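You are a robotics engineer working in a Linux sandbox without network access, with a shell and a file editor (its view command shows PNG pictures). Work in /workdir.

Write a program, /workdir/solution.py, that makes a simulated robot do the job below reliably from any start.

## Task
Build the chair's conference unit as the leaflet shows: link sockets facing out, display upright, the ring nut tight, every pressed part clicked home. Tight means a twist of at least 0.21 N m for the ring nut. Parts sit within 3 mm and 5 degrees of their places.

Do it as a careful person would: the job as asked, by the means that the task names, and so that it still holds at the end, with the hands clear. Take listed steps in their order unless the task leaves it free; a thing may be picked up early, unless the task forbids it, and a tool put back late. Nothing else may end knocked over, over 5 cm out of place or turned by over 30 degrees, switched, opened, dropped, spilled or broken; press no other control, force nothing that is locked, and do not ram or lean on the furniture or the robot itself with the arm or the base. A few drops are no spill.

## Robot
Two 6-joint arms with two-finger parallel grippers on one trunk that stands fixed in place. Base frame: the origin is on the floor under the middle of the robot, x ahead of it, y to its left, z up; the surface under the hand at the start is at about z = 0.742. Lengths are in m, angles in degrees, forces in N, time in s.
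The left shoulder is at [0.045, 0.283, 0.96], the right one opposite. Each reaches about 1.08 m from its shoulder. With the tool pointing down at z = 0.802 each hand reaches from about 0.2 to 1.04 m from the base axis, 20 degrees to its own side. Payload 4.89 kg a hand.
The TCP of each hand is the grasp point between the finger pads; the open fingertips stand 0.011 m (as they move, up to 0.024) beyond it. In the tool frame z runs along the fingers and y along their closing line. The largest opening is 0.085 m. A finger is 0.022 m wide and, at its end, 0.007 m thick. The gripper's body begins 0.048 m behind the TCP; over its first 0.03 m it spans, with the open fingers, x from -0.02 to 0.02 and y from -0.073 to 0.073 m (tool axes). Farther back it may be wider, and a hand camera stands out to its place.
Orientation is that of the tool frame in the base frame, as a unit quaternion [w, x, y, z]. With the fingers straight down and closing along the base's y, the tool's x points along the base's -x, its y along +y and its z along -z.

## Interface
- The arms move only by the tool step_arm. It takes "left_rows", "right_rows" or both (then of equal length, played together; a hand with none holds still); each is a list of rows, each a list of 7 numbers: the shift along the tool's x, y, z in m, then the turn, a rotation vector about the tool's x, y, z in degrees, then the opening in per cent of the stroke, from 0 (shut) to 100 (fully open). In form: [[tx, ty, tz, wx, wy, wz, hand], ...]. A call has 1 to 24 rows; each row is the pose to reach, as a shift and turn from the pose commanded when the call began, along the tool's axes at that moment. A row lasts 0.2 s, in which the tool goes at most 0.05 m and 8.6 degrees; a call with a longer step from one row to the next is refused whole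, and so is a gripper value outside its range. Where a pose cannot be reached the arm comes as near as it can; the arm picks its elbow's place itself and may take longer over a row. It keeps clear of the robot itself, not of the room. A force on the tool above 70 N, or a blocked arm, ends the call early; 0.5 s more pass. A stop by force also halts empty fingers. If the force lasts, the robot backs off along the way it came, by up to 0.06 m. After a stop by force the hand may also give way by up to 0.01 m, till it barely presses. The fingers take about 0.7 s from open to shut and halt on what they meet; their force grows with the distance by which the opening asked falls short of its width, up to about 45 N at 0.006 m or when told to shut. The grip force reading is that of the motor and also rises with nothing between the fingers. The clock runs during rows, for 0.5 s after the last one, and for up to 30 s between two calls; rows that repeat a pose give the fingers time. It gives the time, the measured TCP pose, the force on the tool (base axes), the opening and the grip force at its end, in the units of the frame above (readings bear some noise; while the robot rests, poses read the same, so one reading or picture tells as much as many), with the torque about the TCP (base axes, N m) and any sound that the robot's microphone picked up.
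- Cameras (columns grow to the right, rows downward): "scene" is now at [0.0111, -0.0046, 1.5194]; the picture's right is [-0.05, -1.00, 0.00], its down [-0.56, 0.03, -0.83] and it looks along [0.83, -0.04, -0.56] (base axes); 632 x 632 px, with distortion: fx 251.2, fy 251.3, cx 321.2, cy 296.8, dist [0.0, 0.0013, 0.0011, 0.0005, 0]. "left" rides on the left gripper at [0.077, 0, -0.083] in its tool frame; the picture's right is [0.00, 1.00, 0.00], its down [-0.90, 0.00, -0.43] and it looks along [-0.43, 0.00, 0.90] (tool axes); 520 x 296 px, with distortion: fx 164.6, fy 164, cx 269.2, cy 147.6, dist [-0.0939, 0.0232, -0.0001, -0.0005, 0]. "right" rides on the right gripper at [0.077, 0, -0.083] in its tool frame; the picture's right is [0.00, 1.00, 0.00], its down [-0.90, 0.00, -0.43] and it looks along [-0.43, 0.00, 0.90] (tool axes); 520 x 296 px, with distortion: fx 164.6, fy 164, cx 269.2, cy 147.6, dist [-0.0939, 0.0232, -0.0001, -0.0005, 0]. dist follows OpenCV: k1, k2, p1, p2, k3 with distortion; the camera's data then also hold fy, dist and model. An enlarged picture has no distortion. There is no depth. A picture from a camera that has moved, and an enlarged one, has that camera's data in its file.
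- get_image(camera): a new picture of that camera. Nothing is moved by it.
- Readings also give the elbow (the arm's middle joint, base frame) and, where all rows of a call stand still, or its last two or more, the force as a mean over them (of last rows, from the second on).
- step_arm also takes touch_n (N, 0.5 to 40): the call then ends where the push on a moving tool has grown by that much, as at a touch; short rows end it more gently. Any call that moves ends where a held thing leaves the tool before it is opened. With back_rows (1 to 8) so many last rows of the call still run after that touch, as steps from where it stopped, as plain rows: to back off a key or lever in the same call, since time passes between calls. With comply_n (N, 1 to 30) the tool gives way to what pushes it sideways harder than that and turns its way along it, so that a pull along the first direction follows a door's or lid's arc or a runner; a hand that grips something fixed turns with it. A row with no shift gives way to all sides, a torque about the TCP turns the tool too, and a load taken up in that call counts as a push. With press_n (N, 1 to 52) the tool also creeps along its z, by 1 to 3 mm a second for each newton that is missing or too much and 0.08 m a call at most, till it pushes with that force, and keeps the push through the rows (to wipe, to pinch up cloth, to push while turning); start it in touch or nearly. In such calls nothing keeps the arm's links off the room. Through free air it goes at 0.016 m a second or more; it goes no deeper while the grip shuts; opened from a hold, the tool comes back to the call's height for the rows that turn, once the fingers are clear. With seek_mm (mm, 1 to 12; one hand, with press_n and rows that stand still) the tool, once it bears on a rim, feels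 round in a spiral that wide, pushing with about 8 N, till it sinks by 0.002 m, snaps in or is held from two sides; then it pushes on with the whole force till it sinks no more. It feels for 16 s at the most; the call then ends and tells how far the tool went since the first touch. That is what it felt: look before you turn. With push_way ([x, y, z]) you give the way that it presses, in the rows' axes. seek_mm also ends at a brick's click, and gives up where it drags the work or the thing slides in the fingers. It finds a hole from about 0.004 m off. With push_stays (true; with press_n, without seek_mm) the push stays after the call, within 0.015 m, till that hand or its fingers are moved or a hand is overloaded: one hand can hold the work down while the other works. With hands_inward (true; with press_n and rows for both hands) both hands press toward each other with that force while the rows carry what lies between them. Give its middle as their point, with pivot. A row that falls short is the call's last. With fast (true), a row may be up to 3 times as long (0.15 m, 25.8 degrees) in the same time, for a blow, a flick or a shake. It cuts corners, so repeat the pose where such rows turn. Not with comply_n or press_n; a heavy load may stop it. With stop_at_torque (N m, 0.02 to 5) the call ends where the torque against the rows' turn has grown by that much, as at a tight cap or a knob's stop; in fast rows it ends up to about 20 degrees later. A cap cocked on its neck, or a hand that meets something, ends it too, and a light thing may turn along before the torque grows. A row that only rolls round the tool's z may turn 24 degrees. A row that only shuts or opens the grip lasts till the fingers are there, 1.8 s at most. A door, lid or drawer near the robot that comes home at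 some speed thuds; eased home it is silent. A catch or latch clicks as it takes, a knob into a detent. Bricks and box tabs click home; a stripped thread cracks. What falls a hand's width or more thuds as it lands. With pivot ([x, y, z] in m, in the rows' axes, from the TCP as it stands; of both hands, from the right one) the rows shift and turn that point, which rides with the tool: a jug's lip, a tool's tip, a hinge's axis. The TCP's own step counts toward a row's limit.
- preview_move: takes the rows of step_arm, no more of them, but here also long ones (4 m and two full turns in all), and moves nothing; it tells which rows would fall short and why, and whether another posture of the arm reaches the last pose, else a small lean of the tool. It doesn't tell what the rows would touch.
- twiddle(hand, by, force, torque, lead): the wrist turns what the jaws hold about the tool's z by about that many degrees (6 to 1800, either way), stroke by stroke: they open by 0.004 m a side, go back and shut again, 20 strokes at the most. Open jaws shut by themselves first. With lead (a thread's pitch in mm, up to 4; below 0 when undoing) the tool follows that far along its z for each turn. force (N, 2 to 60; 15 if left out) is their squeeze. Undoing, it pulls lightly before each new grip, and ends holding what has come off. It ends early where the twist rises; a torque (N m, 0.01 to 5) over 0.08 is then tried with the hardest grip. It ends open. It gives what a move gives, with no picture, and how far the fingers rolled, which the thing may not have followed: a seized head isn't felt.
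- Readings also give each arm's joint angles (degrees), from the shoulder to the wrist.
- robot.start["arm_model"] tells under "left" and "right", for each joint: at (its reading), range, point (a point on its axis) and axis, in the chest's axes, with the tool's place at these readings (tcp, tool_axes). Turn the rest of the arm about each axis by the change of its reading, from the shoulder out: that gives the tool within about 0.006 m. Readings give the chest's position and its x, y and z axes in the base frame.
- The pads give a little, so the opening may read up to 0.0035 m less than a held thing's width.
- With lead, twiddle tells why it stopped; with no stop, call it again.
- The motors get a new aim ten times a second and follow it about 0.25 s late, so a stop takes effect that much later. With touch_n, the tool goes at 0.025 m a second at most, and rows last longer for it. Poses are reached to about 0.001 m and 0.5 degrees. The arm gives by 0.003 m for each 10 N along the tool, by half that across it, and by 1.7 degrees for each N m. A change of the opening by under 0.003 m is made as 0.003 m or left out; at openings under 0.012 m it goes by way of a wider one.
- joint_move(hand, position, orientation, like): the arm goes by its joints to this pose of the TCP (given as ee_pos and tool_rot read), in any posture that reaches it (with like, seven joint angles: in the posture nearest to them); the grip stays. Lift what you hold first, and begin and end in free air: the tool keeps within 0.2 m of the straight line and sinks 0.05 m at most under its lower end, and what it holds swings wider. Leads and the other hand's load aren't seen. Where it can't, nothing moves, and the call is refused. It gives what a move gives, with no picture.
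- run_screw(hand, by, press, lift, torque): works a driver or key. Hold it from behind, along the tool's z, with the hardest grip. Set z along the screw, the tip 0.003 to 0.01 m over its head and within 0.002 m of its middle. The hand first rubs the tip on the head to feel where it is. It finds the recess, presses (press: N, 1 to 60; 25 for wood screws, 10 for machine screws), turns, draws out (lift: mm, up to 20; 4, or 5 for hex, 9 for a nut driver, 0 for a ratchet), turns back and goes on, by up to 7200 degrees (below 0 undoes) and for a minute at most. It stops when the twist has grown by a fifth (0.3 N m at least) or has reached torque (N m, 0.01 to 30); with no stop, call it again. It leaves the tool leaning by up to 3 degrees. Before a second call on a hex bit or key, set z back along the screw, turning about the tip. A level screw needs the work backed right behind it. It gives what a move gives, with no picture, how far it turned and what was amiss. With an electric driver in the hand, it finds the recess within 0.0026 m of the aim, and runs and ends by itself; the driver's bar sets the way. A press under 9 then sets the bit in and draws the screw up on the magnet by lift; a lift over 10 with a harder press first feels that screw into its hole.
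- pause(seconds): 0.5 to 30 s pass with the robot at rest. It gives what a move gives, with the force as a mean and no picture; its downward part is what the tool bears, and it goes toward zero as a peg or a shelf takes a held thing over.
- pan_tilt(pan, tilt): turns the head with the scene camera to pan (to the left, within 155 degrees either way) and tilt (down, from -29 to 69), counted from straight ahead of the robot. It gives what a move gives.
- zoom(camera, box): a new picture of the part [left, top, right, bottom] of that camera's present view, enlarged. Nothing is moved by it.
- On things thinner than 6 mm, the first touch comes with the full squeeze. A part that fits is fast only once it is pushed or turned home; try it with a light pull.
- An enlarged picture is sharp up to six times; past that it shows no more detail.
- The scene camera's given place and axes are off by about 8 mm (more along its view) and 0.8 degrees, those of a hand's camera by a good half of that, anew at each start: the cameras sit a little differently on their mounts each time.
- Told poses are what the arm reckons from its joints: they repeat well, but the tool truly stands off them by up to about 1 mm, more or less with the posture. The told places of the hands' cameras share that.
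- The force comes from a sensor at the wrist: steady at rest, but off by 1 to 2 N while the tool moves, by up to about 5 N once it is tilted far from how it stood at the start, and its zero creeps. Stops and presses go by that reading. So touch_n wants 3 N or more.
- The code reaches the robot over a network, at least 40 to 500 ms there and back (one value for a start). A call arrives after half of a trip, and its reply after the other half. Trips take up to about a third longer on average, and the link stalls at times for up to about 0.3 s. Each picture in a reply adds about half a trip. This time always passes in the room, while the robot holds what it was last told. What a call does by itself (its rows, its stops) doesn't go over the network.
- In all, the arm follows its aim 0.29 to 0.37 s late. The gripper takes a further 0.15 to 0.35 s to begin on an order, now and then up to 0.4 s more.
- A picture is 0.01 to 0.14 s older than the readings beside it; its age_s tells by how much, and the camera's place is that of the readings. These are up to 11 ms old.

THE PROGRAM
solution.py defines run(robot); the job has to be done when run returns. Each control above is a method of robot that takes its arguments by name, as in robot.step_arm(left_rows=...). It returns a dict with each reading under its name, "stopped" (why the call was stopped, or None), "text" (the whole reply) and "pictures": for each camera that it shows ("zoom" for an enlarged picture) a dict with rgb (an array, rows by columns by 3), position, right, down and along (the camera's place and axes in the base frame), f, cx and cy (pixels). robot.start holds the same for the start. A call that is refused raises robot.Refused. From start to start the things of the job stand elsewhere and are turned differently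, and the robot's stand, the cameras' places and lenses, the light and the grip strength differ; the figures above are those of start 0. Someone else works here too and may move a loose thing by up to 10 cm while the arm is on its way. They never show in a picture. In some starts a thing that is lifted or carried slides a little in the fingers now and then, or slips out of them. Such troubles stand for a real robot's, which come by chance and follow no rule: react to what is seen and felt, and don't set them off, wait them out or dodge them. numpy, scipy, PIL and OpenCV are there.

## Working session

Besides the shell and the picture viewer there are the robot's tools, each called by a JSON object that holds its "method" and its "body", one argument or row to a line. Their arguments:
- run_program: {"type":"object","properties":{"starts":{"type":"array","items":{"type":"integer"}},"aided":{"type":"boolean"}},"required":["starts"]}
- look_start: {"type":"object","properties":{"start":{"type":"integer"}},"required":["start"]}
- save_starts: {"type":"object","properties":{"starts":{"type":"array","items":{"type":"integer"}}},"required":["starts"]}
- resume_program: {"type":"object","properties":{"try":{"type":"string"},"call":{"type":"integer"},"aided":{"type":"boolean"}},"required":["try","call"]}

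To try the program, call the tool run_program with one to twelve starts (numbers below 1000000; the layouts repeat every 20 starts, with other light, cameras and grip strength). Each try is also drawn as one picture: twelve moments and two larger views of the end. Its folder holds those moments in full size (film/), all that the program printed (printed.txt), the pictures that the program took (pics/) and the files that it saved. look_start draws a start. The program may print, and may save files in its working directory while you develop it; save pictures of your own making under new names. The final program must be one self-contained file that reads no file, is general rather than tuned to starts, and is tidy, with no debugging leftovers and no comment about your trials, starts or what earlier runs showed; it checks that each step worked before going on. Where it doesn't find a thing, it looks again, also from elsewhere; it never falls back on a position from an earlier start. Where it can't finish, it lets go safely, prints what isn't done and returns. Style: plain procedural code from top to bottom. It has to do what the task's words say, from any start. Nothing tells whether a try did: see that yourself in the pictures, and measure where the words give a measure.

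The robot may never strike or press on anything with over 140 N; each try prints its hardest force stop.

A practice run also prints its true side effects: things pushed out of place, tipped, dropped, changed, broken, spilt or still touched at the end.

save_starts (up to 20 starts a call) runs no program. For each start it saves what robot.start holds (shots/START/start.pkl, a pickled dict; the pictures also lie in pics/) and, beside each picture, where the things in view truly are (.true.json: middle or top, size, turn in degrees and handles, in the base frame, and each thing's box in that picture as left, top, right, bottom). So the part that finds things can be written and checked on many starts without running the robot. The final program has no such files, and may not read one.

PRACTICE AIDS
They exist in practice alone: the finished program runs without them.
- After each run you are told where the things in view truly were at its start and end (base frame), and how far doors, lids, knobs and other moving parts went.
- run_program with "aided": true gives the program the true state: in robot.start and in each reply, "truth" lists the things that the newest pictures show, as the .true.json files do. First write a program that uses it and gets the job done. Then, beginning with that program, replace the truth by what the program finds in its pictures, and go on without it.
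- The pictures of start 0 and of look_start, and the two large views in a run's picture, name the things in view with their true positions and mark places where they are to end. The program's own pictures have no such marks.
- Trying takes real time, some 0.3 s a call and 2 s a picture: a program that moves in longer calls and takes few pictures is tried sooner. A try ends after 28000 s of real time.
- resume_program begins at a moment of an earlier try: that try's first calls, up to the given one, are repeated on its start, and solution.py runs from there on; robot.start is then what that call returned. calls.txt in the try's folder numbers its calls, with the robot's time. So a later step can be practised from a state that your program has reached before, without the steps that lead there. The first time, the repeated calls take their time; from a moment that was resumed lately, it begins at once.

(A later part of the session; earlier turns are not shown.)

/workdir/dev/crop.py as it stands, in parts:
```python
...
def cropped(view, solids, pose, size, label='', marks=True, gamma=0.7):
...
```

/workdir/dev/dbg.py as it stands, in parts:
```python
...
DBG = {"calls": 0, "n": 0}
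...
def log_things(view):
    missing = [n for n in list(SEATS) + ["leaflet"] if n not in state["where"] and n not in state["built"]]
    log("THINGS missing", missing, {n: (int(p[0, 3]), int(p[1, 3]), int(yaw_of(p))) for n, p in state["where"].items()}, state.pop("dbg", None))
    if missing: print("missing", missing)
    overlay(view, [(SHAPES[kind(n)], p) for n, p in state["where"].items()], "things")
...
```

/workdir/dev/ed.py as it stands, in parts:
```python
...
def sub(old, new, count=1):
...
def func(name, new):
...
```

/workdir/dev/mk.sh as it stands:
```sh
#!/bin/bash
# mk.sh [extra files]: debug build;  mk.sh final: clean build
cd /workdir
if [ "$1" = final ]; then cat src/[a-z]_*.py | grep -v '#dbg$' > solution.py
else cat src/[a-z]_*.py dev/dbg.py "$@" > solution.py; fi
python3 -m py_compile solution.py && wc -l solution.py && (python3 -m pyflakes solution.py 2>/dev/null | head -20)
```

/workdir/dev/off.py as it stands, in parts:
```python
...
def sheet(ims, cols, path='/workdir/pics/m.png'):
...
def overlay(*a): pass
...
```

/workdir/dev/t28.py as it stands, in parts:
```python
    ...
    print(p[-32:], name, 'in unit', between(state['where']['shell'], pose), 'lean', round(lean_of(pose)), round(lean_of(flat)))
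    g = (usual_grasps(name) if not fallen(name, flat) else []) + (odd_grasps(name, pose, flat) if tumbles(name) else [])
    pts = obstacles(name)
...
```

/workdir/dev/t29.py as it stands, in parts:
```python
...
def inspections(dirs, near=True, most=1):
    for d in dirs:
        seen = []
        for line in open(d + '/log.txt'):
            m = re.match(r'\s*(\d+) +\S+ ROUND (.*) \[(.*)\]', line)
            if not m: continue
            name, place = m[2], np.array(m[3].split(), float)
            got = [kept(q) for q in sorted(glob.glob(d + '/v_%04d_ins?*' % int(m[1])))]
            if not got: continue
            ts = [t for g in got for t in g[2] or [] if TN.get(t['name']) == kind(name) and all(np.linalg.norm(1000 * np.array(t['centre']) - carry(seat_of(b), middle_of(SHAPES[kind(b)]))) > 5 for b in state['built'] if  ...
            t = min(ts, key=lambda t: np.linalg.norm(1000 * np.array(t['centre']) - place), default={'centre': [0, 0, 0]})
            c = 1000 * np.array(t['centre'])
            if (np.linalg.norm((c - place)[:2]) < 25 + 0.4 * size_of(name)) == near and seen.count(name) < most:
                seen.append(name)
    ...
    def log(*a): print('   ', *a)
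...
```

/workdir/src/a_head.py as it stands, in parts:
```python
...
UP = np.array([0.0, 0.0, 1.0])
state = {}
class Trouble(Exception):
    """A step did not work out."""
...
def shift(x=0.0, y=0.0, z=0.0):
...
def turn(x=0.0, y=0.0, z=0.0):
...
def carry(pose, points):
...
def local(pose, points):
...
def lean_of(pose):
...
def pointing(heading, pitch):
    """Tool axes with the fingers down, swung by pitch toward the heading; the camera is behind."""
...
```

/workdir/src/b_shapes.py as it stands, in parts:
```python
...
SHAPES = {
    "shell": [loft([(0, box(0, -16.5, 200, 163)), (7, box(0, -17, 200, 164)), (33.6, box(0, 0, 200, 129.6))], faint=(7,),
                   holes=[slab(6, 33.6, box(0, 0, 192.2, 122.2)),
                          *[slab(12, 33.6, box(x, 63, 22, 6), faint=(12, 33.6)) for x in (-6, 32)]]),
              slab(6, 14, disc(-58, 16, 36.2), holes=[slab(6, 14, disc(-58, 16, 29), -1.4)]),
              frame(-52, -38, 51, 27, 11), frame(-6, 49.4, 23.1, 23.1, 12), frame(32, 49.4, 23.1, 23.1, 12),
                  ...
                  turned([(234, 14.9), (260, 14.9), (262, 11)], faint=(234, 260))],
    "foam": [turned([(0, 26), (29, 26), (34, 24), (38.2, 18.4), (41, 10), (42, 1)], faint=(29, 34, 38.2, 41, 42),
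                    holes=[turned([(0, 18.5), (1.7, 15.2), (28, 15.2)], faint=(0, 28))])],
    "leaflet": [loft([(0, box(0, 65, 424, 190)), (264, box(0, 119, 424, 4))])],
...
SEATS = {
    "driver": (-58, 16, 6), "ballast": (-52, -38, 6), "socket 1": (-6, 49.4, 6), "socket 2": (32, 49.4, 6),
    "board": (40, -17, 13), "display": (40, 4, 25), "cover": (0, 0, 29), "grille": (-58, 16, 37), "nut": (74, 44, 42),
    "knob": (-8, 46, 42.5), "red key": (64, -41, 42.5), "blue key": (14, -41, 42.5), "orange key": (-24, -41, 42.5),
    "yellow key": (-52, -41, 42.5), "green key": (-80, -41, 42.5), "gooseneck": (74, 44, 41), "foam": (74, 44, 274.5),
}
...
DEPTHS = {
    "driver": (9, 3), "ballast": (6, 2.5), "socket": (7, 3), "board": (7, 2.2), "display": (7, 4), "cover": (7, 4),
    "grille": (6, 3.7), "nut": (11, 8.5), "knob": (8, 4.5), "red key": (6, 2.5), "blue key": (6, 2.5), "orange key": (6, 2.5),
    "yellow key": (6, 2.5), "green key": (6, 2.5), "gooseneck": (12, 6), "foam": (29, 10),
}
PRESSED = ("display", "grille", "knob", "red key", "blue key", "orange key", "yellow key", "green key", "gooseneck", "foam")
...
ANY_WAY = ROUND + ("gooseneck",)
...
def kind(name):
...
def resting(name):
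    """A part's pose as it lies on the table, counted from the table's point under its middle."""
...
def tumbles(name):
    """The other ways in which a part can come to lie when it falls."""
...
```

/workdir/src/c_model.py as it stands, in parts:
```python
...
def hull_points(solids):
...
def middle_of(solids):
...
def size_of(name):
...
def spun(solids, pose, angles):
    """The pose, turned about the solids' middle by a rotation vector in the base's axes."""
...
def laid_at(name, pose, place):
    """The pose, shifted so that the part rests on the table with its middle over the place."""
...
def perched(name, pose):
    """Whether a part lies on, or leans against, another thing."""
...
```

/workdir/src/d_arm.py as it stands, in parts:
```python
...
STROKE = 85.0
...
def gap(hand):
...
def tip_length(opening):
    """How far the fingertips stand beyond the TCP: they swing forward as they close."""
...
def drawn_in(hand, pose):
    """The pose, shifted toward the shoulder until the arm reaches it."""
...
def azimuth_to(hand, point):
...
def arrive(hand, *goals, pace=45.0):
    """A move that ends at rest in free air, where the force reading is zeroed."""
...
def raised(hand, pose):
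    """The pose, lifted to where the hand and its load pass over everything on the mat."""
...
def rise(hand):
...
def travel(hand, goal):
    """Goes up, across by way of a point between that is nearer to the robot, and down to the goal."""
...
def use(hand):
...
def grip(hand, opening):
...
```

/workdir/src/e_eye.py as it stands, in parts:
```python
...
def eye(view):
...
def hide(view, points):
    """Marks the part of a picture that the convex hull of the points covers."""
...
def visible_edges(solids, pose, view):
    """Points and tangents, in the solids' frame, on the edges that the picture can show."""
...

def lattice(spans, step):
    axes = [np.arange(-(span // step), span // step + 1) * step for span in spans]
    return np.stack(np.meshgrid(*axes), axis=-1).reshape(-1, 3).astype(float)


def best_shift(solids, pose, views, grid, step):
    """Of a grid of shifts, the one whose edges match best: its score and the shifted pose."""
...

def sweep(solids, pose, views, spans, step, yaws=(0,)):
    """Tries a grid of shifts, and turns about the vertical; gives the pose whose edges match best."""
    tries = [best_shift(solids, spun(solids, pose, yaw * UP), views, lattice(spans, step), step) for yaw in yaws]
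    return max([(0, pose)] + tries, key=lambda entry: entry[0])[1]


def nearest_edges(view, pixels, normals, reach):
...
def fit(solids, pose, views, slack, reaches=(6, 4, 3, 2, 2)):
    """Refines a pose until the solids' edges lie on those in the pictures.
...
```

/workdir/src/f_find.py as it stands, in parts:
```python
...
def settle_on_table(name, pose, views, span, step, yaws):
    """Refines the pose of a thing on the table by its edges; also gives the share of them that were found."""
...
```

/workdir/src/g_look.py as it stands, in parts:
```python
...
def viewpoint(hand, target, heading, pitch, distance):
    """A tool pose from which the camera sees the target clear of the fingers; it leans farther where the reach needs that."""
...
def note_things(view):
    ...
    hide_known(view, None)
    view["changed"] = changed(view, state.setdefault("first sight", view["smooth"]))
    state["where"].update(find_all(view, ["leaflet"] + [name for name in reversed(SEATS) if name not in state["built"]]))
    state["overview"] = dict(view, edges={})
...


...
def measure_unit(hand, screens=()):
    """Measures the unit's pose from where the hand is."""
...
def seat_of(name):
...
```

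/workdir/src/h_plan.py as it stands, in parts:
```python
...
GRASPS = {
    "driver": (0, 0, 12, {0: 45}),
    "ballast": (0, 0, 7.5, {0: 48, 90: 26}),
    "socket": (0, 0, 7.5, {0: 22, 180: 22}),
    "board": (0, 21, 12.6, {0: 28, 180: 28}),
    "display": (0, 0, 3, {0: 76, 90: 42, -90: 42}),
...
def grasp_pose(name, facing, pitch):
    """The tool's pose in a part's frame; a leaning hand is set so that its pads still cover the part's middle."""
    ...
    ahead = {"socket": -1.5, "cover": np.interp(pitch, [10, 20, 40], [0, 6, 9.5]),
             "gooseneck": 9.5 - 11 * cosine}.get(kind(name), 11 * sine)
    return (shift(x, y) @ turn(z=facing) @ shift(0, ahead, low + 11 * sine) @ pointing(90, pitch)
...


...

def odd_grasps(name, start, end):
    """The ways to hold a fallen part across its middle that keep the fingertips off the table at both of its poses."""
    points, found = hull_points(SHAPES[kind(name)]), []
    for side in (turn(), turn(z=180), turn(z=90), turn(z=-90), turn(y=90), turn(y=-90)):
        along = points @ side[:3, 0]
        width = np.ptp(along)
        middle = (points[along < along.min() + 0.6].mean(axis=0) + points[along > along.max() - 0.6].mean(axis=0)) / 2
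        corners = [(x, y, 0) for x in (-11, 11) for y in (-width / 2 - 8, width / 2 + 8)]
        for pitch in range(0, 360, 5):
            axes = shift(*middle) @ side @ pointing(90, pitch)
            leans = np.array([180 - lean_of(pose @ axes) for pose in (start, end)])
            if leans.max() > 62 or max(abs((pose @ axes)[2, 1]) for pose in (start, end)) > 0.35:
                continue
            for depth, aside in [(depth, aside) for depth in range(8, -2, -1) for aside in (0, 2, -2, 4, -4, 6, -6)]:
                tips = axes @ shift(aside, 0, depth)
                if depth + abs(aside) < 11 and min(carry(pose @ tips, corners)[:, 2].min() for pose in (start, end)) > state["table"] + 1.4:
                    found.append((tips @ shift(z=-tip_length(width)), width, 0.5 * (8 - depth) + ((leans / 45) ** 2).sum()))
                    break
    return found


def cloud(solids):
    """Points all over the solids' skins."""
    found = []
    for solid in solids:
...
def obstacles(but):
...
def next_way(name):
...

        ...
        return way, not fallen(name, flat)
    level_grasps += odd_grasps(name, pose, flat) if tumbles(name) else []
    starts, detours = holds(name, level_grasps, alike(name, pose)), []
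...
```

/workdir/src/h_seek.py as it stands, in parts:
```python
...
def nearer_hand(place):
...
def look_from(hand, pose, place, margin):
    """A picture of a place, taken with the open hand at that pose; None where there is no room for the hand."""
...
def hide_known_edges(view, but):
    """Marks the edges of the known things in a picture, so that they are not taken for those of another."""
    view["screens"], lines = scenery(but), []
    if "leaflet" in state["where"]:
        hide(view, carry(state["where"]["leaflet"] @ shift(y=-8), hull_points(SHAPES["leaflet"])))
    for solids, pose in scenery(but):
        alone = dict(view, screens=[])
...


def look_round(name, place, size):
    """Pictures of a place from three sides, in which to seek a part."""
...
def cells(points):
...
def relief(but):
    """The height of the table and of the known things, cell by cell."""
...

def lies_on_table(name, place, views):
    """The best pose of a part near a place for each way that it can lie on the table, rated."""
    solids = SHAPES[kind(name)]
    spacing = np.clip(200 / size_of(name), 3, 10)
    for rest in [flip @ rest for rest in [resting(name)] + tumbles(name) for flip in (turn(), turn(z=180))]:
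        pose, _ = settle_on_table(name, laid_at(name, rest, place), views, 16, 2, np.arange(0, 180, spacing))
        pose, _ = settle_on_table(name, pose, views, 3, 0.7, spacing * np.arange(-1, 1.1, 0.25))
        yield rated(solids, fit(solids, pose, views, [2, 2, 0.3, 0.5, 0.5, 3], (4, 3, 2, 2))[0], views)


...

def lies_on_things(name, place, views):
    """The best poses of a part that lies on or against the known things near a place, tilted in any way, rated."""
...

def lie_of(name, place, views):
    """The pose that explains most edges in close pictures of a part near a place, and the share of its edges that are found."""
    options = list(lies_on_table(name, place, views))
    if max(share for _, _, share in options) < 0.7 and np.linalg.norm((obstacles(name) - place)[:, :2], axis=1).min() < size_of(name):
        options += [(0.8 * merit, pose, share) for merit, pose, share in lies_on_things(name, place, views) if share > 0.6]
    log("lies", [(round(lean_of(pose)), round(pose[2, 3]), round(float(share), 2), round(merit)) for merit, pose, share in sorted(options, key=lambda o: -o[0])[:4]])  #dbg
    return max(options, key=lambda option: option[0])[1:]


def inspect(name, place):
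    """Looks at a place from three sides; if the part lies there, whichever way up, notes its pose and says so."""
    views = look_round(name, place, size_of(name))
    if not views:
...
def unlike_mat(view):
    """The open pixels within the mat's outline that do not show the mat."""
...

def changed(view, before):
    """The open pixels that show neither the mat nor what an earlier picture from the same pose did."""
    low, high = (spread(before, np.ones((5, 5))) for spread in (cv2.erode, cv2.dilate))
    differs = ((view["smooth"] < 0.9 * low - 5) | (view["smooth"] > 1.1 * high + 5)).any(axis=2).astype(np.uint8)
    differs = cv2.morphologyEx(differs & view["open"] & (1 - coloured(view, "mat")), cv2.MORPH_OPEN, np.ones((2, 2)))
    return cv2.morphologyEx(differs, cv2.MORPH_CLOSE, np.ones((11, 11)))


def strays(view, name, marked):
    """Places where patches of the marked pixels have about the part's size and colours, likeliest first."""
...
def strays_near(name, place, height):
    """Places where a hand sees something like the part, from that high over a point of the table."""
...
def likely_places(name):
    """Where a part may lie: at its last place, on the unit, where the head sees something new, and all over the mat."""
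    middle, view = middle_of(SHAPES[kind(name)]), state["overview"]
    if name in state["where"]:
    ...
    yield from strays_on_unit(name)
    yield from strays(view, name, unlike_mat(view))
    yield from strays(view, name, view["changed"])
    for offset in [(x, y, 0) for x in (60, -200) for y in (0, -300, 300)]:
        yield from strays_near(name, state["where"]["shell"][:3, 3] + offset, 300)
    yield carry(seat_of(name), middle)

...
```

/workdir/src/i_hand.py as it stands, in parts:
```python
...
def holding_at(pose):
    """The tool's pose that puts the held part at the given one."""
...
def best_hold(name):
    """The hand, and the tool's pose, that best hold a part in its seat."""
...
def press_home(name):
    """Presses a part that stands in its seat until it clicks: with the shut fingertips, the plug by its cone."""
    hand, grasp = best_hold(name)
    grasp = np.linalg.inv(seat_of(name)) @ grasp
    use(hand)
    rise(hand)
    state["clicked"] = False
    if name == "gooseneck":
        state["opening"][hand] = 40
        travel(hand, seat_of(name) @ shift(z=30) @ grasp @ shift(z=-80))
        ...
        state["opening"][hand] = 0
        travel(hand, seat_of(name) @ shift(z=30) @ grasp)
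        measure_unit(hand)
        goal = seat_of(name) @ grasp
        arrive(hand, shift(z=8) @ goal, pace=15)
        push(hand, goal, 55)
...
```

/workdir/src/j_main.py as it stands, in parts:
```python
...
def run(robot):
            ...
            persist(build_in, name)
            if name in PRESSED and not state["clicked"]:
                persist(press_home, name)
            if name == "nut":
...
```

View /workdir/pics/m.png

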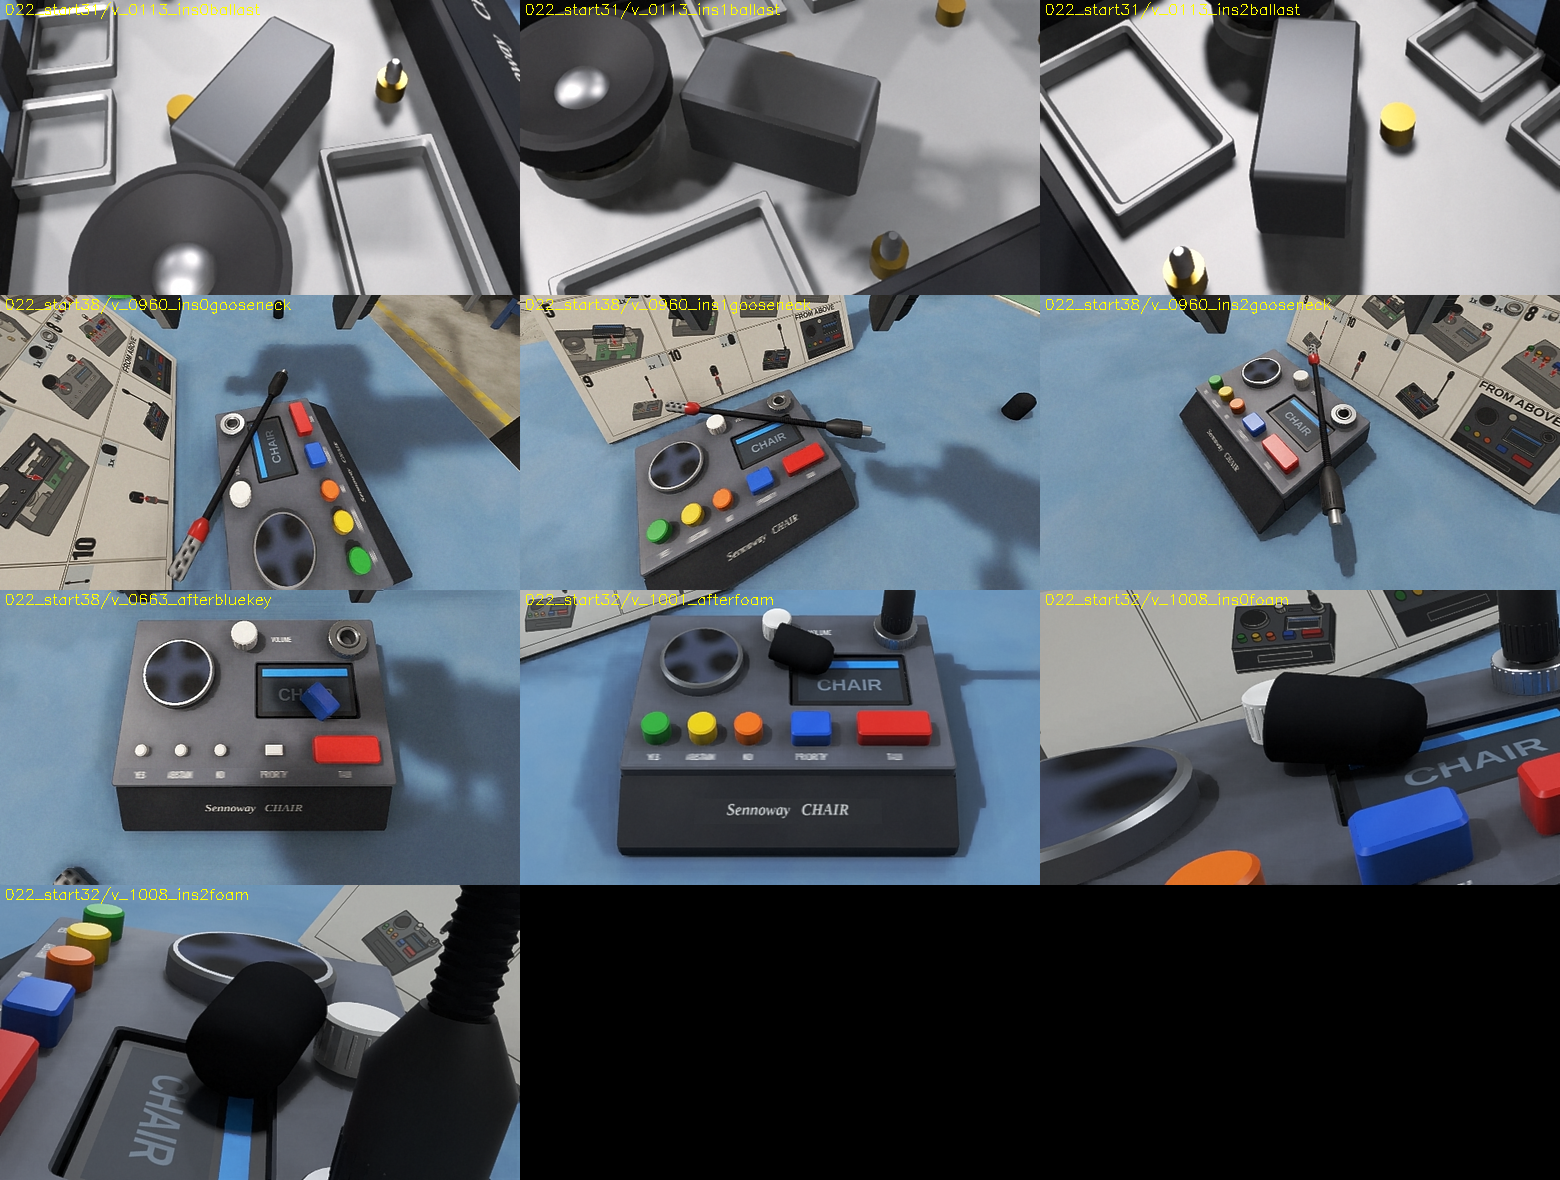

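```bash
cd /workdir && cat > /tmp/e.py <<'EOF'
exec(open('/workdir/dev/ed.py').read())
func('odd_grasps', '''
def odd_grasps(name, start, end):
    """More ways to hold a part, across its middle, that keep the fingertips off the table at both of its poses."""
    if name == "gooseneck":
        return [(grasp_pose(name, 0, pitch), GRASPS[name][3][0], 9) for pitch in range(70, 131, 10)]
    points, found = hull_points(SHAPES[kind(name)]), []
    for side in (turn(), turn(z=180), turn(z=90), turn(z=-90), turn(y=90), turn(y=-90)) if tumbles(name) else ():
        along = points @ side[:3, 0]
        width = np.ptp(along)
        middle = (points[along < along.min() + 0.6].mean(axis=0) + points[along > along.max() - 0.6].mean(axis=0)) / 2
        corners = [(x, y, 0) for x in (-11, 11) for y in (-width / 2 - 8, width / 2 + 8)]
        for pitch in range(0, 360, 5):
            axes = shift(*middle) @ side @ pointing(90, pitch)
            leans, deepest = np.array([180 - lean_of(pose @ axes) for pose in (start, end)]), 8
            if leans.max() > 62 or max(abs((pose @ axes)[2, 1]) for pose in (start, end)) > 0.5:
                continue
            for depth, aside in [(depth, aside) for depth in range(8, -2, -1) for aside in (0, 2, -2, 4, -4, 6, -6)]:
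                tips = axes @ shift(aside, 0, depth)
                lowest = min(carry(pose @ tips, corners)[:, 2].min() for pose in (start, end))
                if depth <= min(deepest, 10 - abs(aside)) and lowest > state["table"] + 1.4:
                    found.append((tips @ shift(z=-tip_length(width)), width, 0.5 * (8 - depth) + ((leans / 45) ** 2).sum()))
                    deepest = depth - 3 if perched(name, start) else -np.inf
    return found
''')
sub('"gooseneck": 9.5 - 11 * cosine}', '"gooseneck": 9.5 - 11 * abs(cosine)}')
func('changed', '''
def changed(view, before):
    """The open pixels that do not show what an earlier picture from the same pose did."""
    low, high = (spread(before, np.ones((5, 5))) for spread in (cv2.erode, cv2.dilate))
    differs = ((view["smooth"] < 0.9 * low - 5) | (view["smooth"] > 1.1 * high + 5)).any(axis=2) * view["open"]
    return cv2.morphologyEx(cv2.morphologyEx(differs, cv2.MORPH_OPEN, np.ones((2, 2))), cv2.MORPH_CLOSE, np.ones((11, 11)))
''')
sub('view["changed"] = changed(view, state.setdefault("first sight", view["smooth"]))', 'view["new"] = unlike_mat(view) & changed(view, state.setdefault("first sight", view["smooth"]))')
sub('''    yield from strays(view, name, unlike_mat(view))
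    yield from strays(view, name, view["changed"])
    for offset in [(x, y, 0) for x in (60, -200) for y in (0, -300, 300)]:
        yield from strays_near(name, state["where"]["shell"][:3, 3] + offset, 300)
''', '''    yield from strays(view, name, view["new"])
    yield from (place for place in strays(view, name, unlike_mat(view)) if np.linalg.norm(place - unit) < 540)
    for offset in [(x, y, 0) for x in (60, -200) for y in (0, -300, 300)]:
        yield from strays_near(name, unit + offset, 300)
''')
sub('middle, view = middle_of(SHAPES[kind(name)]), state["overview"]', 'middle, view, unit = middle_of(SHAPES[kind(name)]), state["overview"], state["where"]["shell"][:3, 3]')
sub('''    if "leaflet" in state["where"]:
        hide(view, carry(state["where"]["leaflet"] @ shift(y=-8), hull_points(SHAPES["leaflet"])))
''', '')
func('look_round', '''
def look_round(name, place):
    """Pictures of a place from three sides, in which to seek a part. Close to the leaflet, its print is left out."""
    hand, size, leaflet, views = nearer_hand(place), size_of(name), state["where"].get("leaflet"), []
    for heading in azimuth_to(hand, place) + np.array([-75, 0, 75, 38, -38]):
        view = len(views) < 3 and look_from(hand, viewpoint(hand, place, heading, 20, 150 + size / 2), place, size / 2 + 25)
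        if view:
            views.append(view)
    [overlay(v, [], "ins%d%s" % (k, name)) for k, v in enumerate(views)]; log("ROUND", name, place, size)  #dbg
    for view in views:
        if leaflet is not None and local(leaflet, place)[1] > -70:
            hide(view, carry(leaflet @ shift(y=-8), hull_points(SHAPES["leaflet"])))
        hide_known_edges(view, name)
    return views
''')
sub('look_round(name, place, size_of(name))', 'look_round(name, place)')
func('rated', '''
def rated(solids, pose, views, heights):
    """How many edges in the pictures a pose explains, the pose, and the share of its edges that are found."""
    skin = carry(pose, cloud(solids))
    floating = (skin[:, 2] - heights[cells(skin)]).min() > 6
    sunk = np.mean(skin[:, 2] < cv2.erode(heights, np.ones((3, 3)))[cells(skin)] - 4) > 0.15
    if floating or sunk or skin[:, 2].min() < state["table"] - 4:
        return -999, pose, 0.0
    count = sum(len(visible_edges(solids, pose, view)[0]) for view in views)
    share = np.mean([fit(solids, pose, [view], [0.6, 0.6, 0.3, 0.2, 0.2, 0.3])[1] for view in views]) * min(1, count / 60)
    return (share - 0.5) * count, pose, share
''')
func('lies_on_table', '''
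def lies_on_table(name, place, views):
    """The best pose of a part near a place for each way that it can lie on the table."""
    spacing = np.clip(200 / size_of(name), 3, 10)
    for rest in [flip @ rest for rest in [resting(name)] + tumbles(name) for flip in (turn(), turn(z=180))]:
        pose, _ = settle_on_table(name, laid_at(name, rest, place), views, 16, 2, np.arange(0, 180, spacing))
        pose, _ = settle_on_table(name, pose, views, 3, 0.7, spacing * np.arange(-1, 1.1, 0.25))
        yield fit(SHAPES[kind(name)], pose, views, [2, 2, 0.3, 0.5, 0.5, 3], (4, 3, 2, 2))[0]
''')
func('lies_on_things', '''
def lies_on_things(name, place, views, heights):
    """The best poses of a part that lies on or against the known things near a place, tilted in any way."""
    solids, size = SHAPES[kind(name)], size_of(name)
    tilts = [turn()] + [turn(*(k * min(18, 2600 / size) * axis)) for axis in np.eye(2) for k in (-2, -1, 1, 2)]
    for rest in [turn(z=quarter) @ rest for rest in [resting(name)] + tumbles(name) for quarter in range(0, 360, 90)]:
        _, pose = best_of(dropped(name, laid_at(name, turn(z=yaw) @ tilt @ rest, place), views, heights)
                          for yaw in np.arange(0, 90, min(15, 1500 / size)) for tilt in tilts)
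        for angle in (10, 7, 4, 2) if size < 150 else (5, 3, 2, 1):
            step = 0.6 + angle * size / 200
            for axis in np.eye(3)[::-1]:
                _, pose = best_of(best_shift(solids, spun(solids, pose, k * angle * axis), views, step * lattice((2, 2, 2), 1), step)
                                  for k in (-1, 0, 1))
        for reaches in ((6, 4, 3), (3, 2, 2)):
            pose, _ = fit(solids, pose, views, [3, 3, 3, 8, 8, 8], reaches)
        if name in ANY_WAY:
            pose = pose @ turn(z=np.degrees(np.arctan2(-pose[2, 0], pose[2, 1])) + 180 * (name == "gooseneck"))
        yield pose
''')
func('dropped', '''
def dropped(name, pose, views, heights):
    """Lets a part's model down on the known things at a grid of places round its pose; gives the best match with the pictures."""
    solids, size = SHAPES[kind(name)], size_of(name)
    step = min(1.5 + size / 16, 9)
    grid, skin = lattice((10 + 0.3 * size, 10 + 0.3 * size, 0), step), cloud(solids)
    skin = carry(pose, skin[::len(skin) // 200 + 1]) + grid[:, None]
    grid[:, 2] = (heights[cells(skin)] - skin[..., 2]).max(axis=1)
    middle = grid[len(grid) // 2]
    return best_shift(solids, shift(*middle) @ pose, views, grid - middle, step)
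''')
func('lie_of', '''
def lie_of(name, place, views):
    """The pose that explains most edges in close pictures of a part near a place, and the share of its edges that are found."""
    solids, heights = SHAPES[kind(name)], relief(name)
    options = [rated(solids, pose, views, heights) for pose in lies_on_table(name, place, views)]
    if best_of(options)[2] < 0.7 and np.linalg.norm((obstacles(name) - place)[:, :2], axis=1).min() < size_of(name):
        tilted = [rated(solids, pose, views, heights) for pose in lies_on_things(name, place, views, heights)]
        options += [(0.8 * merit, pose, share) for merit, pose, share in tilted if share > 0.6]
    log("lies", [(round(lean_of(pose)), round(pose[2, 3]), round(float(share), 2), round(merit)) for merit, pose, share in sorted(options, key=lambda o: -o[0])[:4]])  #dbg
    return best_of(options)[1:]
''')
func('sweep', '''
def sweep(solids, pose, views, spans, step, yaws=(0,)):
    """Tries a grid of shifts, and turns about the vertical; gives the pose whose edges match best."""
    tries = [best_shift(solids, spun(solids, pose, yaw * UP), views, lattice(spans, step), step) for yaw in yaws]
    return best_of([(0, pose)] + tries)[1]
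''')
sub('def lattice(spans, step):', '''def best_of(entries):
    return max(entries, key=lambda entry: entry[0])


def lattice(spans, step):''')
EOF
python3 /tmp/e.py; sed -i "s/if (np.linalg.norm((c - place)\[:2\]) < 25 + 0.4 \* size_of(name)) == near/if (np.linalg.norm((c - place)[:2]) < 25 + 0.4 * size_of(name) or not ts and name in ('foam', 'gooseneck')) == near/" dev/t29.py
export OMP_NUM_THREADS=1 OPENBLAS_NUM_THREADS=1; (python3 dev/t28.py $(ls runs/022_start31/v_*lie* | head -1);  python3 dev/t29.py runs/022_start3{0,3} | grep -v lies | cut -c1-150 ) > /tmp/o1 2>&1 & ONLY=o python3 dev/t29.py runs/022_start3{2,8} | cut -c1-170; cp pics/m.png pics/m2.png; wait; cat /tmp/o1
```

```text
    lies [(1, 782, 0.96, 51), (0, 782, 0.95, 50), (1, 782, 0.95, 49), (0, 782, 0.93, 47)]
022_start32:851 orange key place off [-0.14  1.6   3.74] err [0.27 0.06 0.63] lean 1 0 share 0.96 8 s
    lies [(0, 742, 0.0, -999), (0, 742, 0.0, -999), (90, 755, 0.0, -999), (90, 755, 0.0, -999)]
022_start32:1008 foam place off [988.56  65.47 790.14] err [988.56  65.47 762.76] lean 0 None share 0.00 4 s
    lies [(0, 743, 0.86, 110), (180, 763, 0.74, 68), (180, 763, 0.56, 19), (0, 743, 0.55, 16)]
022_start38:183 socket 2 place off [0.09 0.6  0.76] err [-0.17  0.41  1.05] lean 0 0 share 0.86 5 s
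    lies [(179, 800, 0.88, 83), (179, 800, 0.86, 79), (179, 800, 0.85, 77), (179, 800, 0.85, 76)]
022_start38:491 knob place off [-0.43  0.56  1.55] err [0.28 0.64 1.17] lean 179 180 share 0.88 9 s
    lies [(90, 788, 0.9, 194), (88, 783, 0.68, 80), (90, 753, 0.0, -999), (90, 753, 0.0, -999)]
022_start38:960 gooseneck place off [891.33 157.53 792.08] err [910.12 189.91 787.83] lean 90 None share 0.90 19 s
22_start31/v_0113_lieballast.pkl ballast in unit [-19.16 -14.07  18.75  40.43 101.95 102.29] lean 90 90
  grasps 352 [(7.7, 2.8, 'l', 217, 22, 5), (7.7, 0.8, 'l', 313, 22, 5), (7.4, 2.8, 'l', 221, 22, 0), (7.4, 0.8, 'l', 309, 22, 0)] unreachable [(7.7, inf, 'r', 313, 22, 5), (7.7, inf, 'r', 217, 22, 5)]
  OK left 312 22 15.1 False 11
022_start30:251 cover place off [ -6.02   7.45 -19.87] err [0.09 0.16 2.32] lean 6 6 share 0.94 20 s
022_start30:511 red key place off [ 2.88  0.54 -2.54] err [-0.11 -0.03 -0.16] lean 90 90 share 0.93 5 s
022_start30:637 yellow key place off [0.54 1.   1.9 ] err [0.05 0.5  1.06] lean 179 180 share 0.84 8 s
022_start30:758 foam place off [848.09 -58.23 790.19] err [853.12 -64.59 793.7 ] lean 89 None share 0.65 2 s
022_start33:216 board place off [  3.11 -12.36 -19.84] err [ 0.66  0.26 -1.41] lean 20 19 share 0.93 13 s
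022_start33:306 display place off [-7.19  3.75 -2.06] err [ 0.79  0.24 -0.49] lean 17 17 share 0.87 31 s
022_start33:426 grille place off [ 0.44  2.52 -9.94] err [0.31 1.28 0.36] lean 33 34 share 0.91 17 s
022_start33:644 red key place off [ 0.68  0.15 -0.96] err [ 0.68  0.11 -0.73] lean 0 0 share 0.84 4 s
022_start33:797 gooseneck place off [737.68 -80.75 750.34] err [737.66 -81.13 750.72] lean 90 None share 0.93 3 s
```

View /workdir/pics/m2.png

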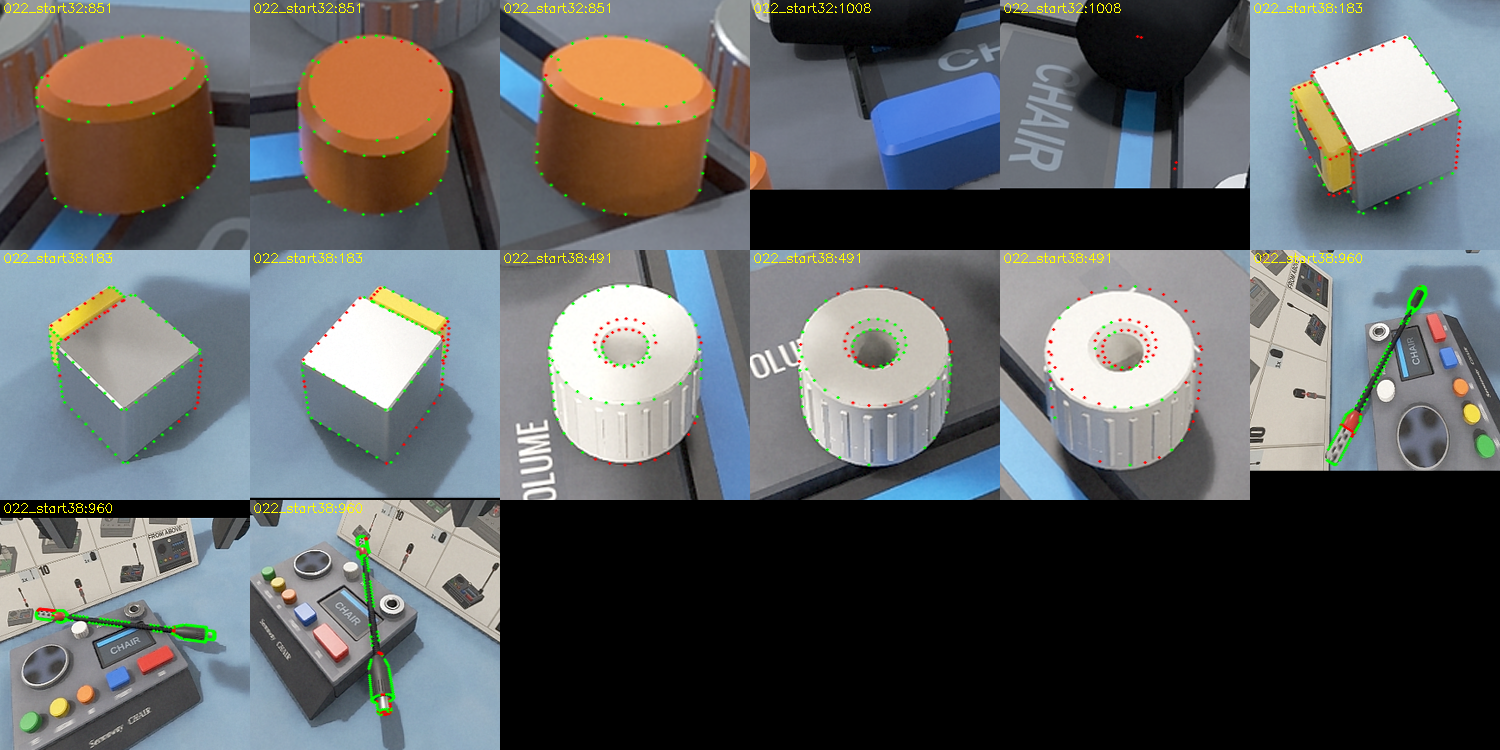

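```bash
cd /workdir && cat > dev/t30.py <<'EOF'
exec(open('/workdir/dev/t29.py').read())
exec(open('/workdir/dev/crop.py').read().split("\n", 2)[2])
ims = []
for d, name, place, views, c, tilt in inspections(sys.argv[1:], True, 2):
    for v in views: hide_known_edges(v, name)
    h = relief(name)
    opts = sorted([rated(SHAPES[name], p, views, h) for p in [*lies_on_things(name, place, views, h), *lies_on_table(name, place, views)]], key=lambda o: -o[0])
    print(d, [(round(m), round(lean_of(p)), round(float(s), 2)) for m, p, s in opts[:5]])
    ims += [cropped(v, SHAPES[name], opts[0][1], 380, d, gamma=0.45) for v in views]
sheet(ims[:8], 4)
EOF
export OMP_NUM_THREADS=1 OPENBLAS_NUM_THREADS=1; ONLY=foam python3 dev/t30.py runs/022_start3{0,2}
```

```text
022_start30:758 [(13, 89, 0.65), (11, 79, 0.7), (1, 33, 0.51), (-2, 33, 0.47), (-11, 73, 0.33)]
022_start30:796 [(79, 91, 0.77), (76, 90, 0.77), (75, 90, 0.76), (74, 88, 0.77), (-11, 87, 0.46)]
022_start32:1008 [(-11, 71, 0.4), (-14, 71, 0.35), (-16, 13, 0.37), (-19, 110, 0.35), (-20, 16, 0.33)]
022_start32:1020 [(-49, 43, 0.21), (-50, 42, 0.21), (-53, 42, 0.2), (-61, 38, 0.17), (-64, 16, 0.15)]
```

View /workdir/pics/m.png

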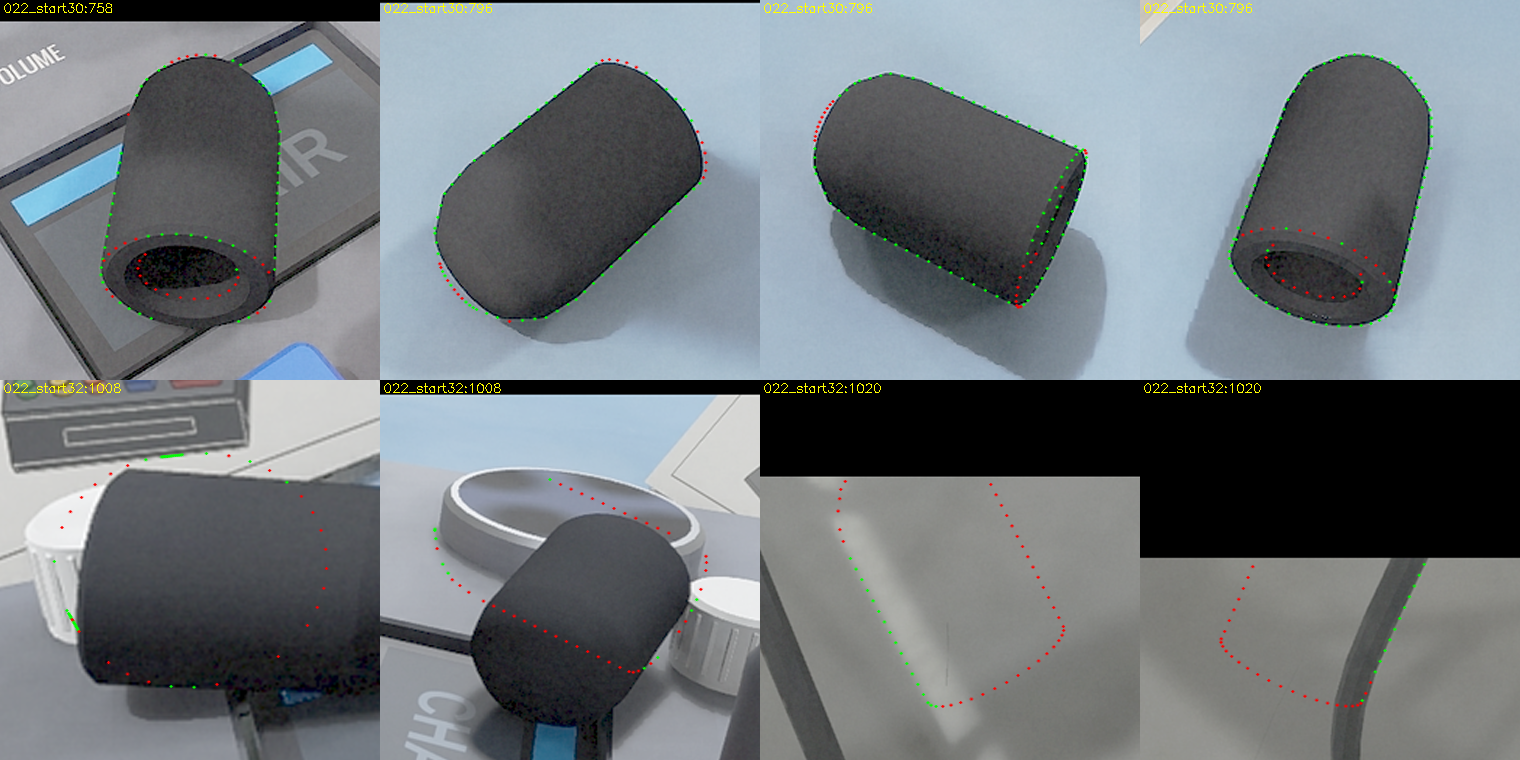

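```bash
cd /workdir && cat > /tmp/e.py <<'EOF'
exec(open('/workdir/dev/ed.py').read())
sub("grid[:, 2] = (heights[cells(skin)] - skin[..., 2]).max(axis=1)", "grid[:, 2] = np.percentile(heights[cells(skin)] - skin[..., 2], 97, axis=1)")
sub("[(0, 26), (29, 26), (34, 24), (38.2, 18.4), (41, 10), (42, 1)], faint=(29, 34, 38.2, 41, 42)", "[(0, 26), (28.5, 26), (33.5, 24), (37.7, 18.4), (40.3, 10), (41, 1)], faint=(28.5, 33.5, 37.7, 40.3, 41)")
sub("(28, 15.2)], faint=(0, 28))", "(28, 15.2)], faint=(0, 1.7, 28))")
EOF
python3 /tmp/e.py; export OMP_NUM_THREADS=1 OPENBLAS_NUM_THREADS=1; ONLY=foam python3 dev/t30.py runs/022_start3{0,2}
```

```text
022_start30:758 [(8, 80, 0.65), (-3, 7, 0.42), (-4, 7, 0.4), (-4, 48, 0.4), (-8, 52, 0.37)]
022_start30:796 [(85, 91, 0.83), (85, 91, 0.82), (81, 90, 0.81), (80, 90, 0.81), (-16, 89, 0.43)]
022_start32:1008 [(26, 100, 0.76), (0, 55, 0.5), (-12, 10, 0.4), (-13, 98, 0.38), (-21, 14, 0.34)]
022_start32:1020 [(-47, 43, 0.21), (-61, 38, 0.18), (-63, 38, 0.16), (-63, 38, 0.17), (-67, 36, 0.16)]
```

```bash
cd /workdir && cat > /tmp/e.py <<'EOF'
exec(open('/workdir/dev/ed.py').read())
sub('''the plug by its cone."""
    hand, grasp = best_hold(name)
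    grasp = np.linalg.inv(seat_of(name)) @ grasp
    use(hand)
    rise(hand)
    state["clicked"] = False
''', '''the plug by its cone."""
    if state["clicked"]:
        return
    hand, grasp = best_hold(name)
    grasp = np.linalg.inv(seat_of(name)) @ grasp
    use(hand)
    rise(hand)
''')
sub('''        travel(hand, seat_of(name) @ shift(z=30) @ grasp)
        measure_unit(hand)
        goal = seat_of(name) @ grasp
        arrive(hand, shift(z=8) @ goal, pace=15)''', '''        travel(hand, seat_of(name) @ shift(z=DEPTHS[name][0] + 24) @ grasp)
        measure_unit(hand)
        goal = seat_of(name) @ grasp
        arrive(hand, shift(z=DEPTHS[name][0] + 3) @ goal, pace=15)''')
sub('if name in PRESSED and not state["clicked"]:\n                persist', 'if name in PRESSED:\n                persist')
sub('level_grasps += odd_grasps(name, pose, flat) if tumbles(name) else []', 'level_grasps += odd_grasps(name, pose, flat)')
EOF
python3 /tmp/e.py; cat > dev/x6.py <<'EOF'


# ---------------------------------------------------------------- harness: drops parts over the unit
_insert, _push, _persist = insert, push, persist
# u: anywhere over the unit, s: right over the seat, e: over the unit's edge, w: weak push
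DROPS = [{"driver": "u", "ballast": "s", "socket 1": "u", "board": "s", "display": "w", "cover": "s", "nut": "s", "red key": "s", "gooseneck": "u"},
         {"ballast": "u", "socket 2": "u", "display": "s", "grille": "w", "knob": "s", "green key": "e", "gooseneck": "w", "foam": "s"},
         {"driver": "s", "socket 1": "s", "board": "e", "cover": "u", "grille": "s", "blue key": "s", "gooseneck": "s", "foam": "u"},
         {"driver": "e", "socket 2": "s", "display": "e", "grille": "w", "nut": "e", "orange key": "s", "gooseneck": "u"},
         {"ballast": "e", "socket 1": "e", "board": "u", "display": "w", "cover": "e", "knob": "e", "gooseneck": "w"},
         {"socket 1": "u", "socket 2": "u", "display": "u", "grille": "e", "red key": "e", "yellow key": "s", "gooseneck": "e", "foam": "e"}]
def push(hand, goal, limit):
    if limit == 32 and DBG["drops"].get(state["load"]["name"]) == "w":
        limit = 5; print("weak", state["load"]["name"], state["clicked"])
    return _push(hand, goal, 5 if limit == 10 and DBG["drops"].get(state["load"]["name"]) == "w" else limit)
_seek = seek
def seek(name):
    if DBG.get("lost", 0) >= 2: raise Trouble("harness gives up")
    try: _seek(name); DBG["lost"] = 0
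    except Trouble: DBG["lost"] = DBG.get("lost", 0) + 1; raise
DBG["rng"] = np.random.default_rng()
_run = run
def run(robot):
    k = 0
    while True:
        try:
            os.mkdir("/tmp/drop_%d" % k); break
        except FileExistsError:
            k += 1
    DBG["drops"] = dict(DROPS[k % len(DROPS)]); print("drops", k)
    _run(robot)
def insert(end):
    name, hand = state["load"]["name"], state["load"]["hand"]
    if DBG["drops"].get(name, "w") == "w":
        return _insert(end)
    how, rng = DBG["drops"].pop(name), DBG["rng"]
    xy = np.array([rng.uniform(-1, 1), rng.uniform(-1, 1)])
    xy = xy / np.abs(xy).max() * [105, 72] if how == "e" else xy * [85, 50]
    if name == "foam": xy[0] = -abs(xy[0])
    target = carry(state["where"]["shell"], [*xy, 0])
    goal = raised(hand, state["aim"][hand] if name == "gooseneck" else holding_at(end))
    mid = carry(goal @ state["load"]["held"], middle_of(SHAPES[kind(name)]))
    goal = drawn_in(hand, shift(*(target - mid)[:2]) @ goal)
    if how == "s": goal = holding_at(shift(z=max(DEPTHS[kind(name)][0] + 20, 70 - SEATS[name][2])) @ end)
    travel(hand, goal)
    grip(hand, min(gap(hand) + (6 if name == "cover" else 14), STROKE))
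    raise Trouble("dropped %s on purpose (%s)" % (name, how))
EOF
sed -i 's/    if missing: print("missing", missing)/    if missing and not state["doubted"]: print("missing", missing)/' dev/dbg.py
rm -rf /tmp/drop_*; bash dev/mk.sh dev/x6.py
```

```text
1920 solution.py
```

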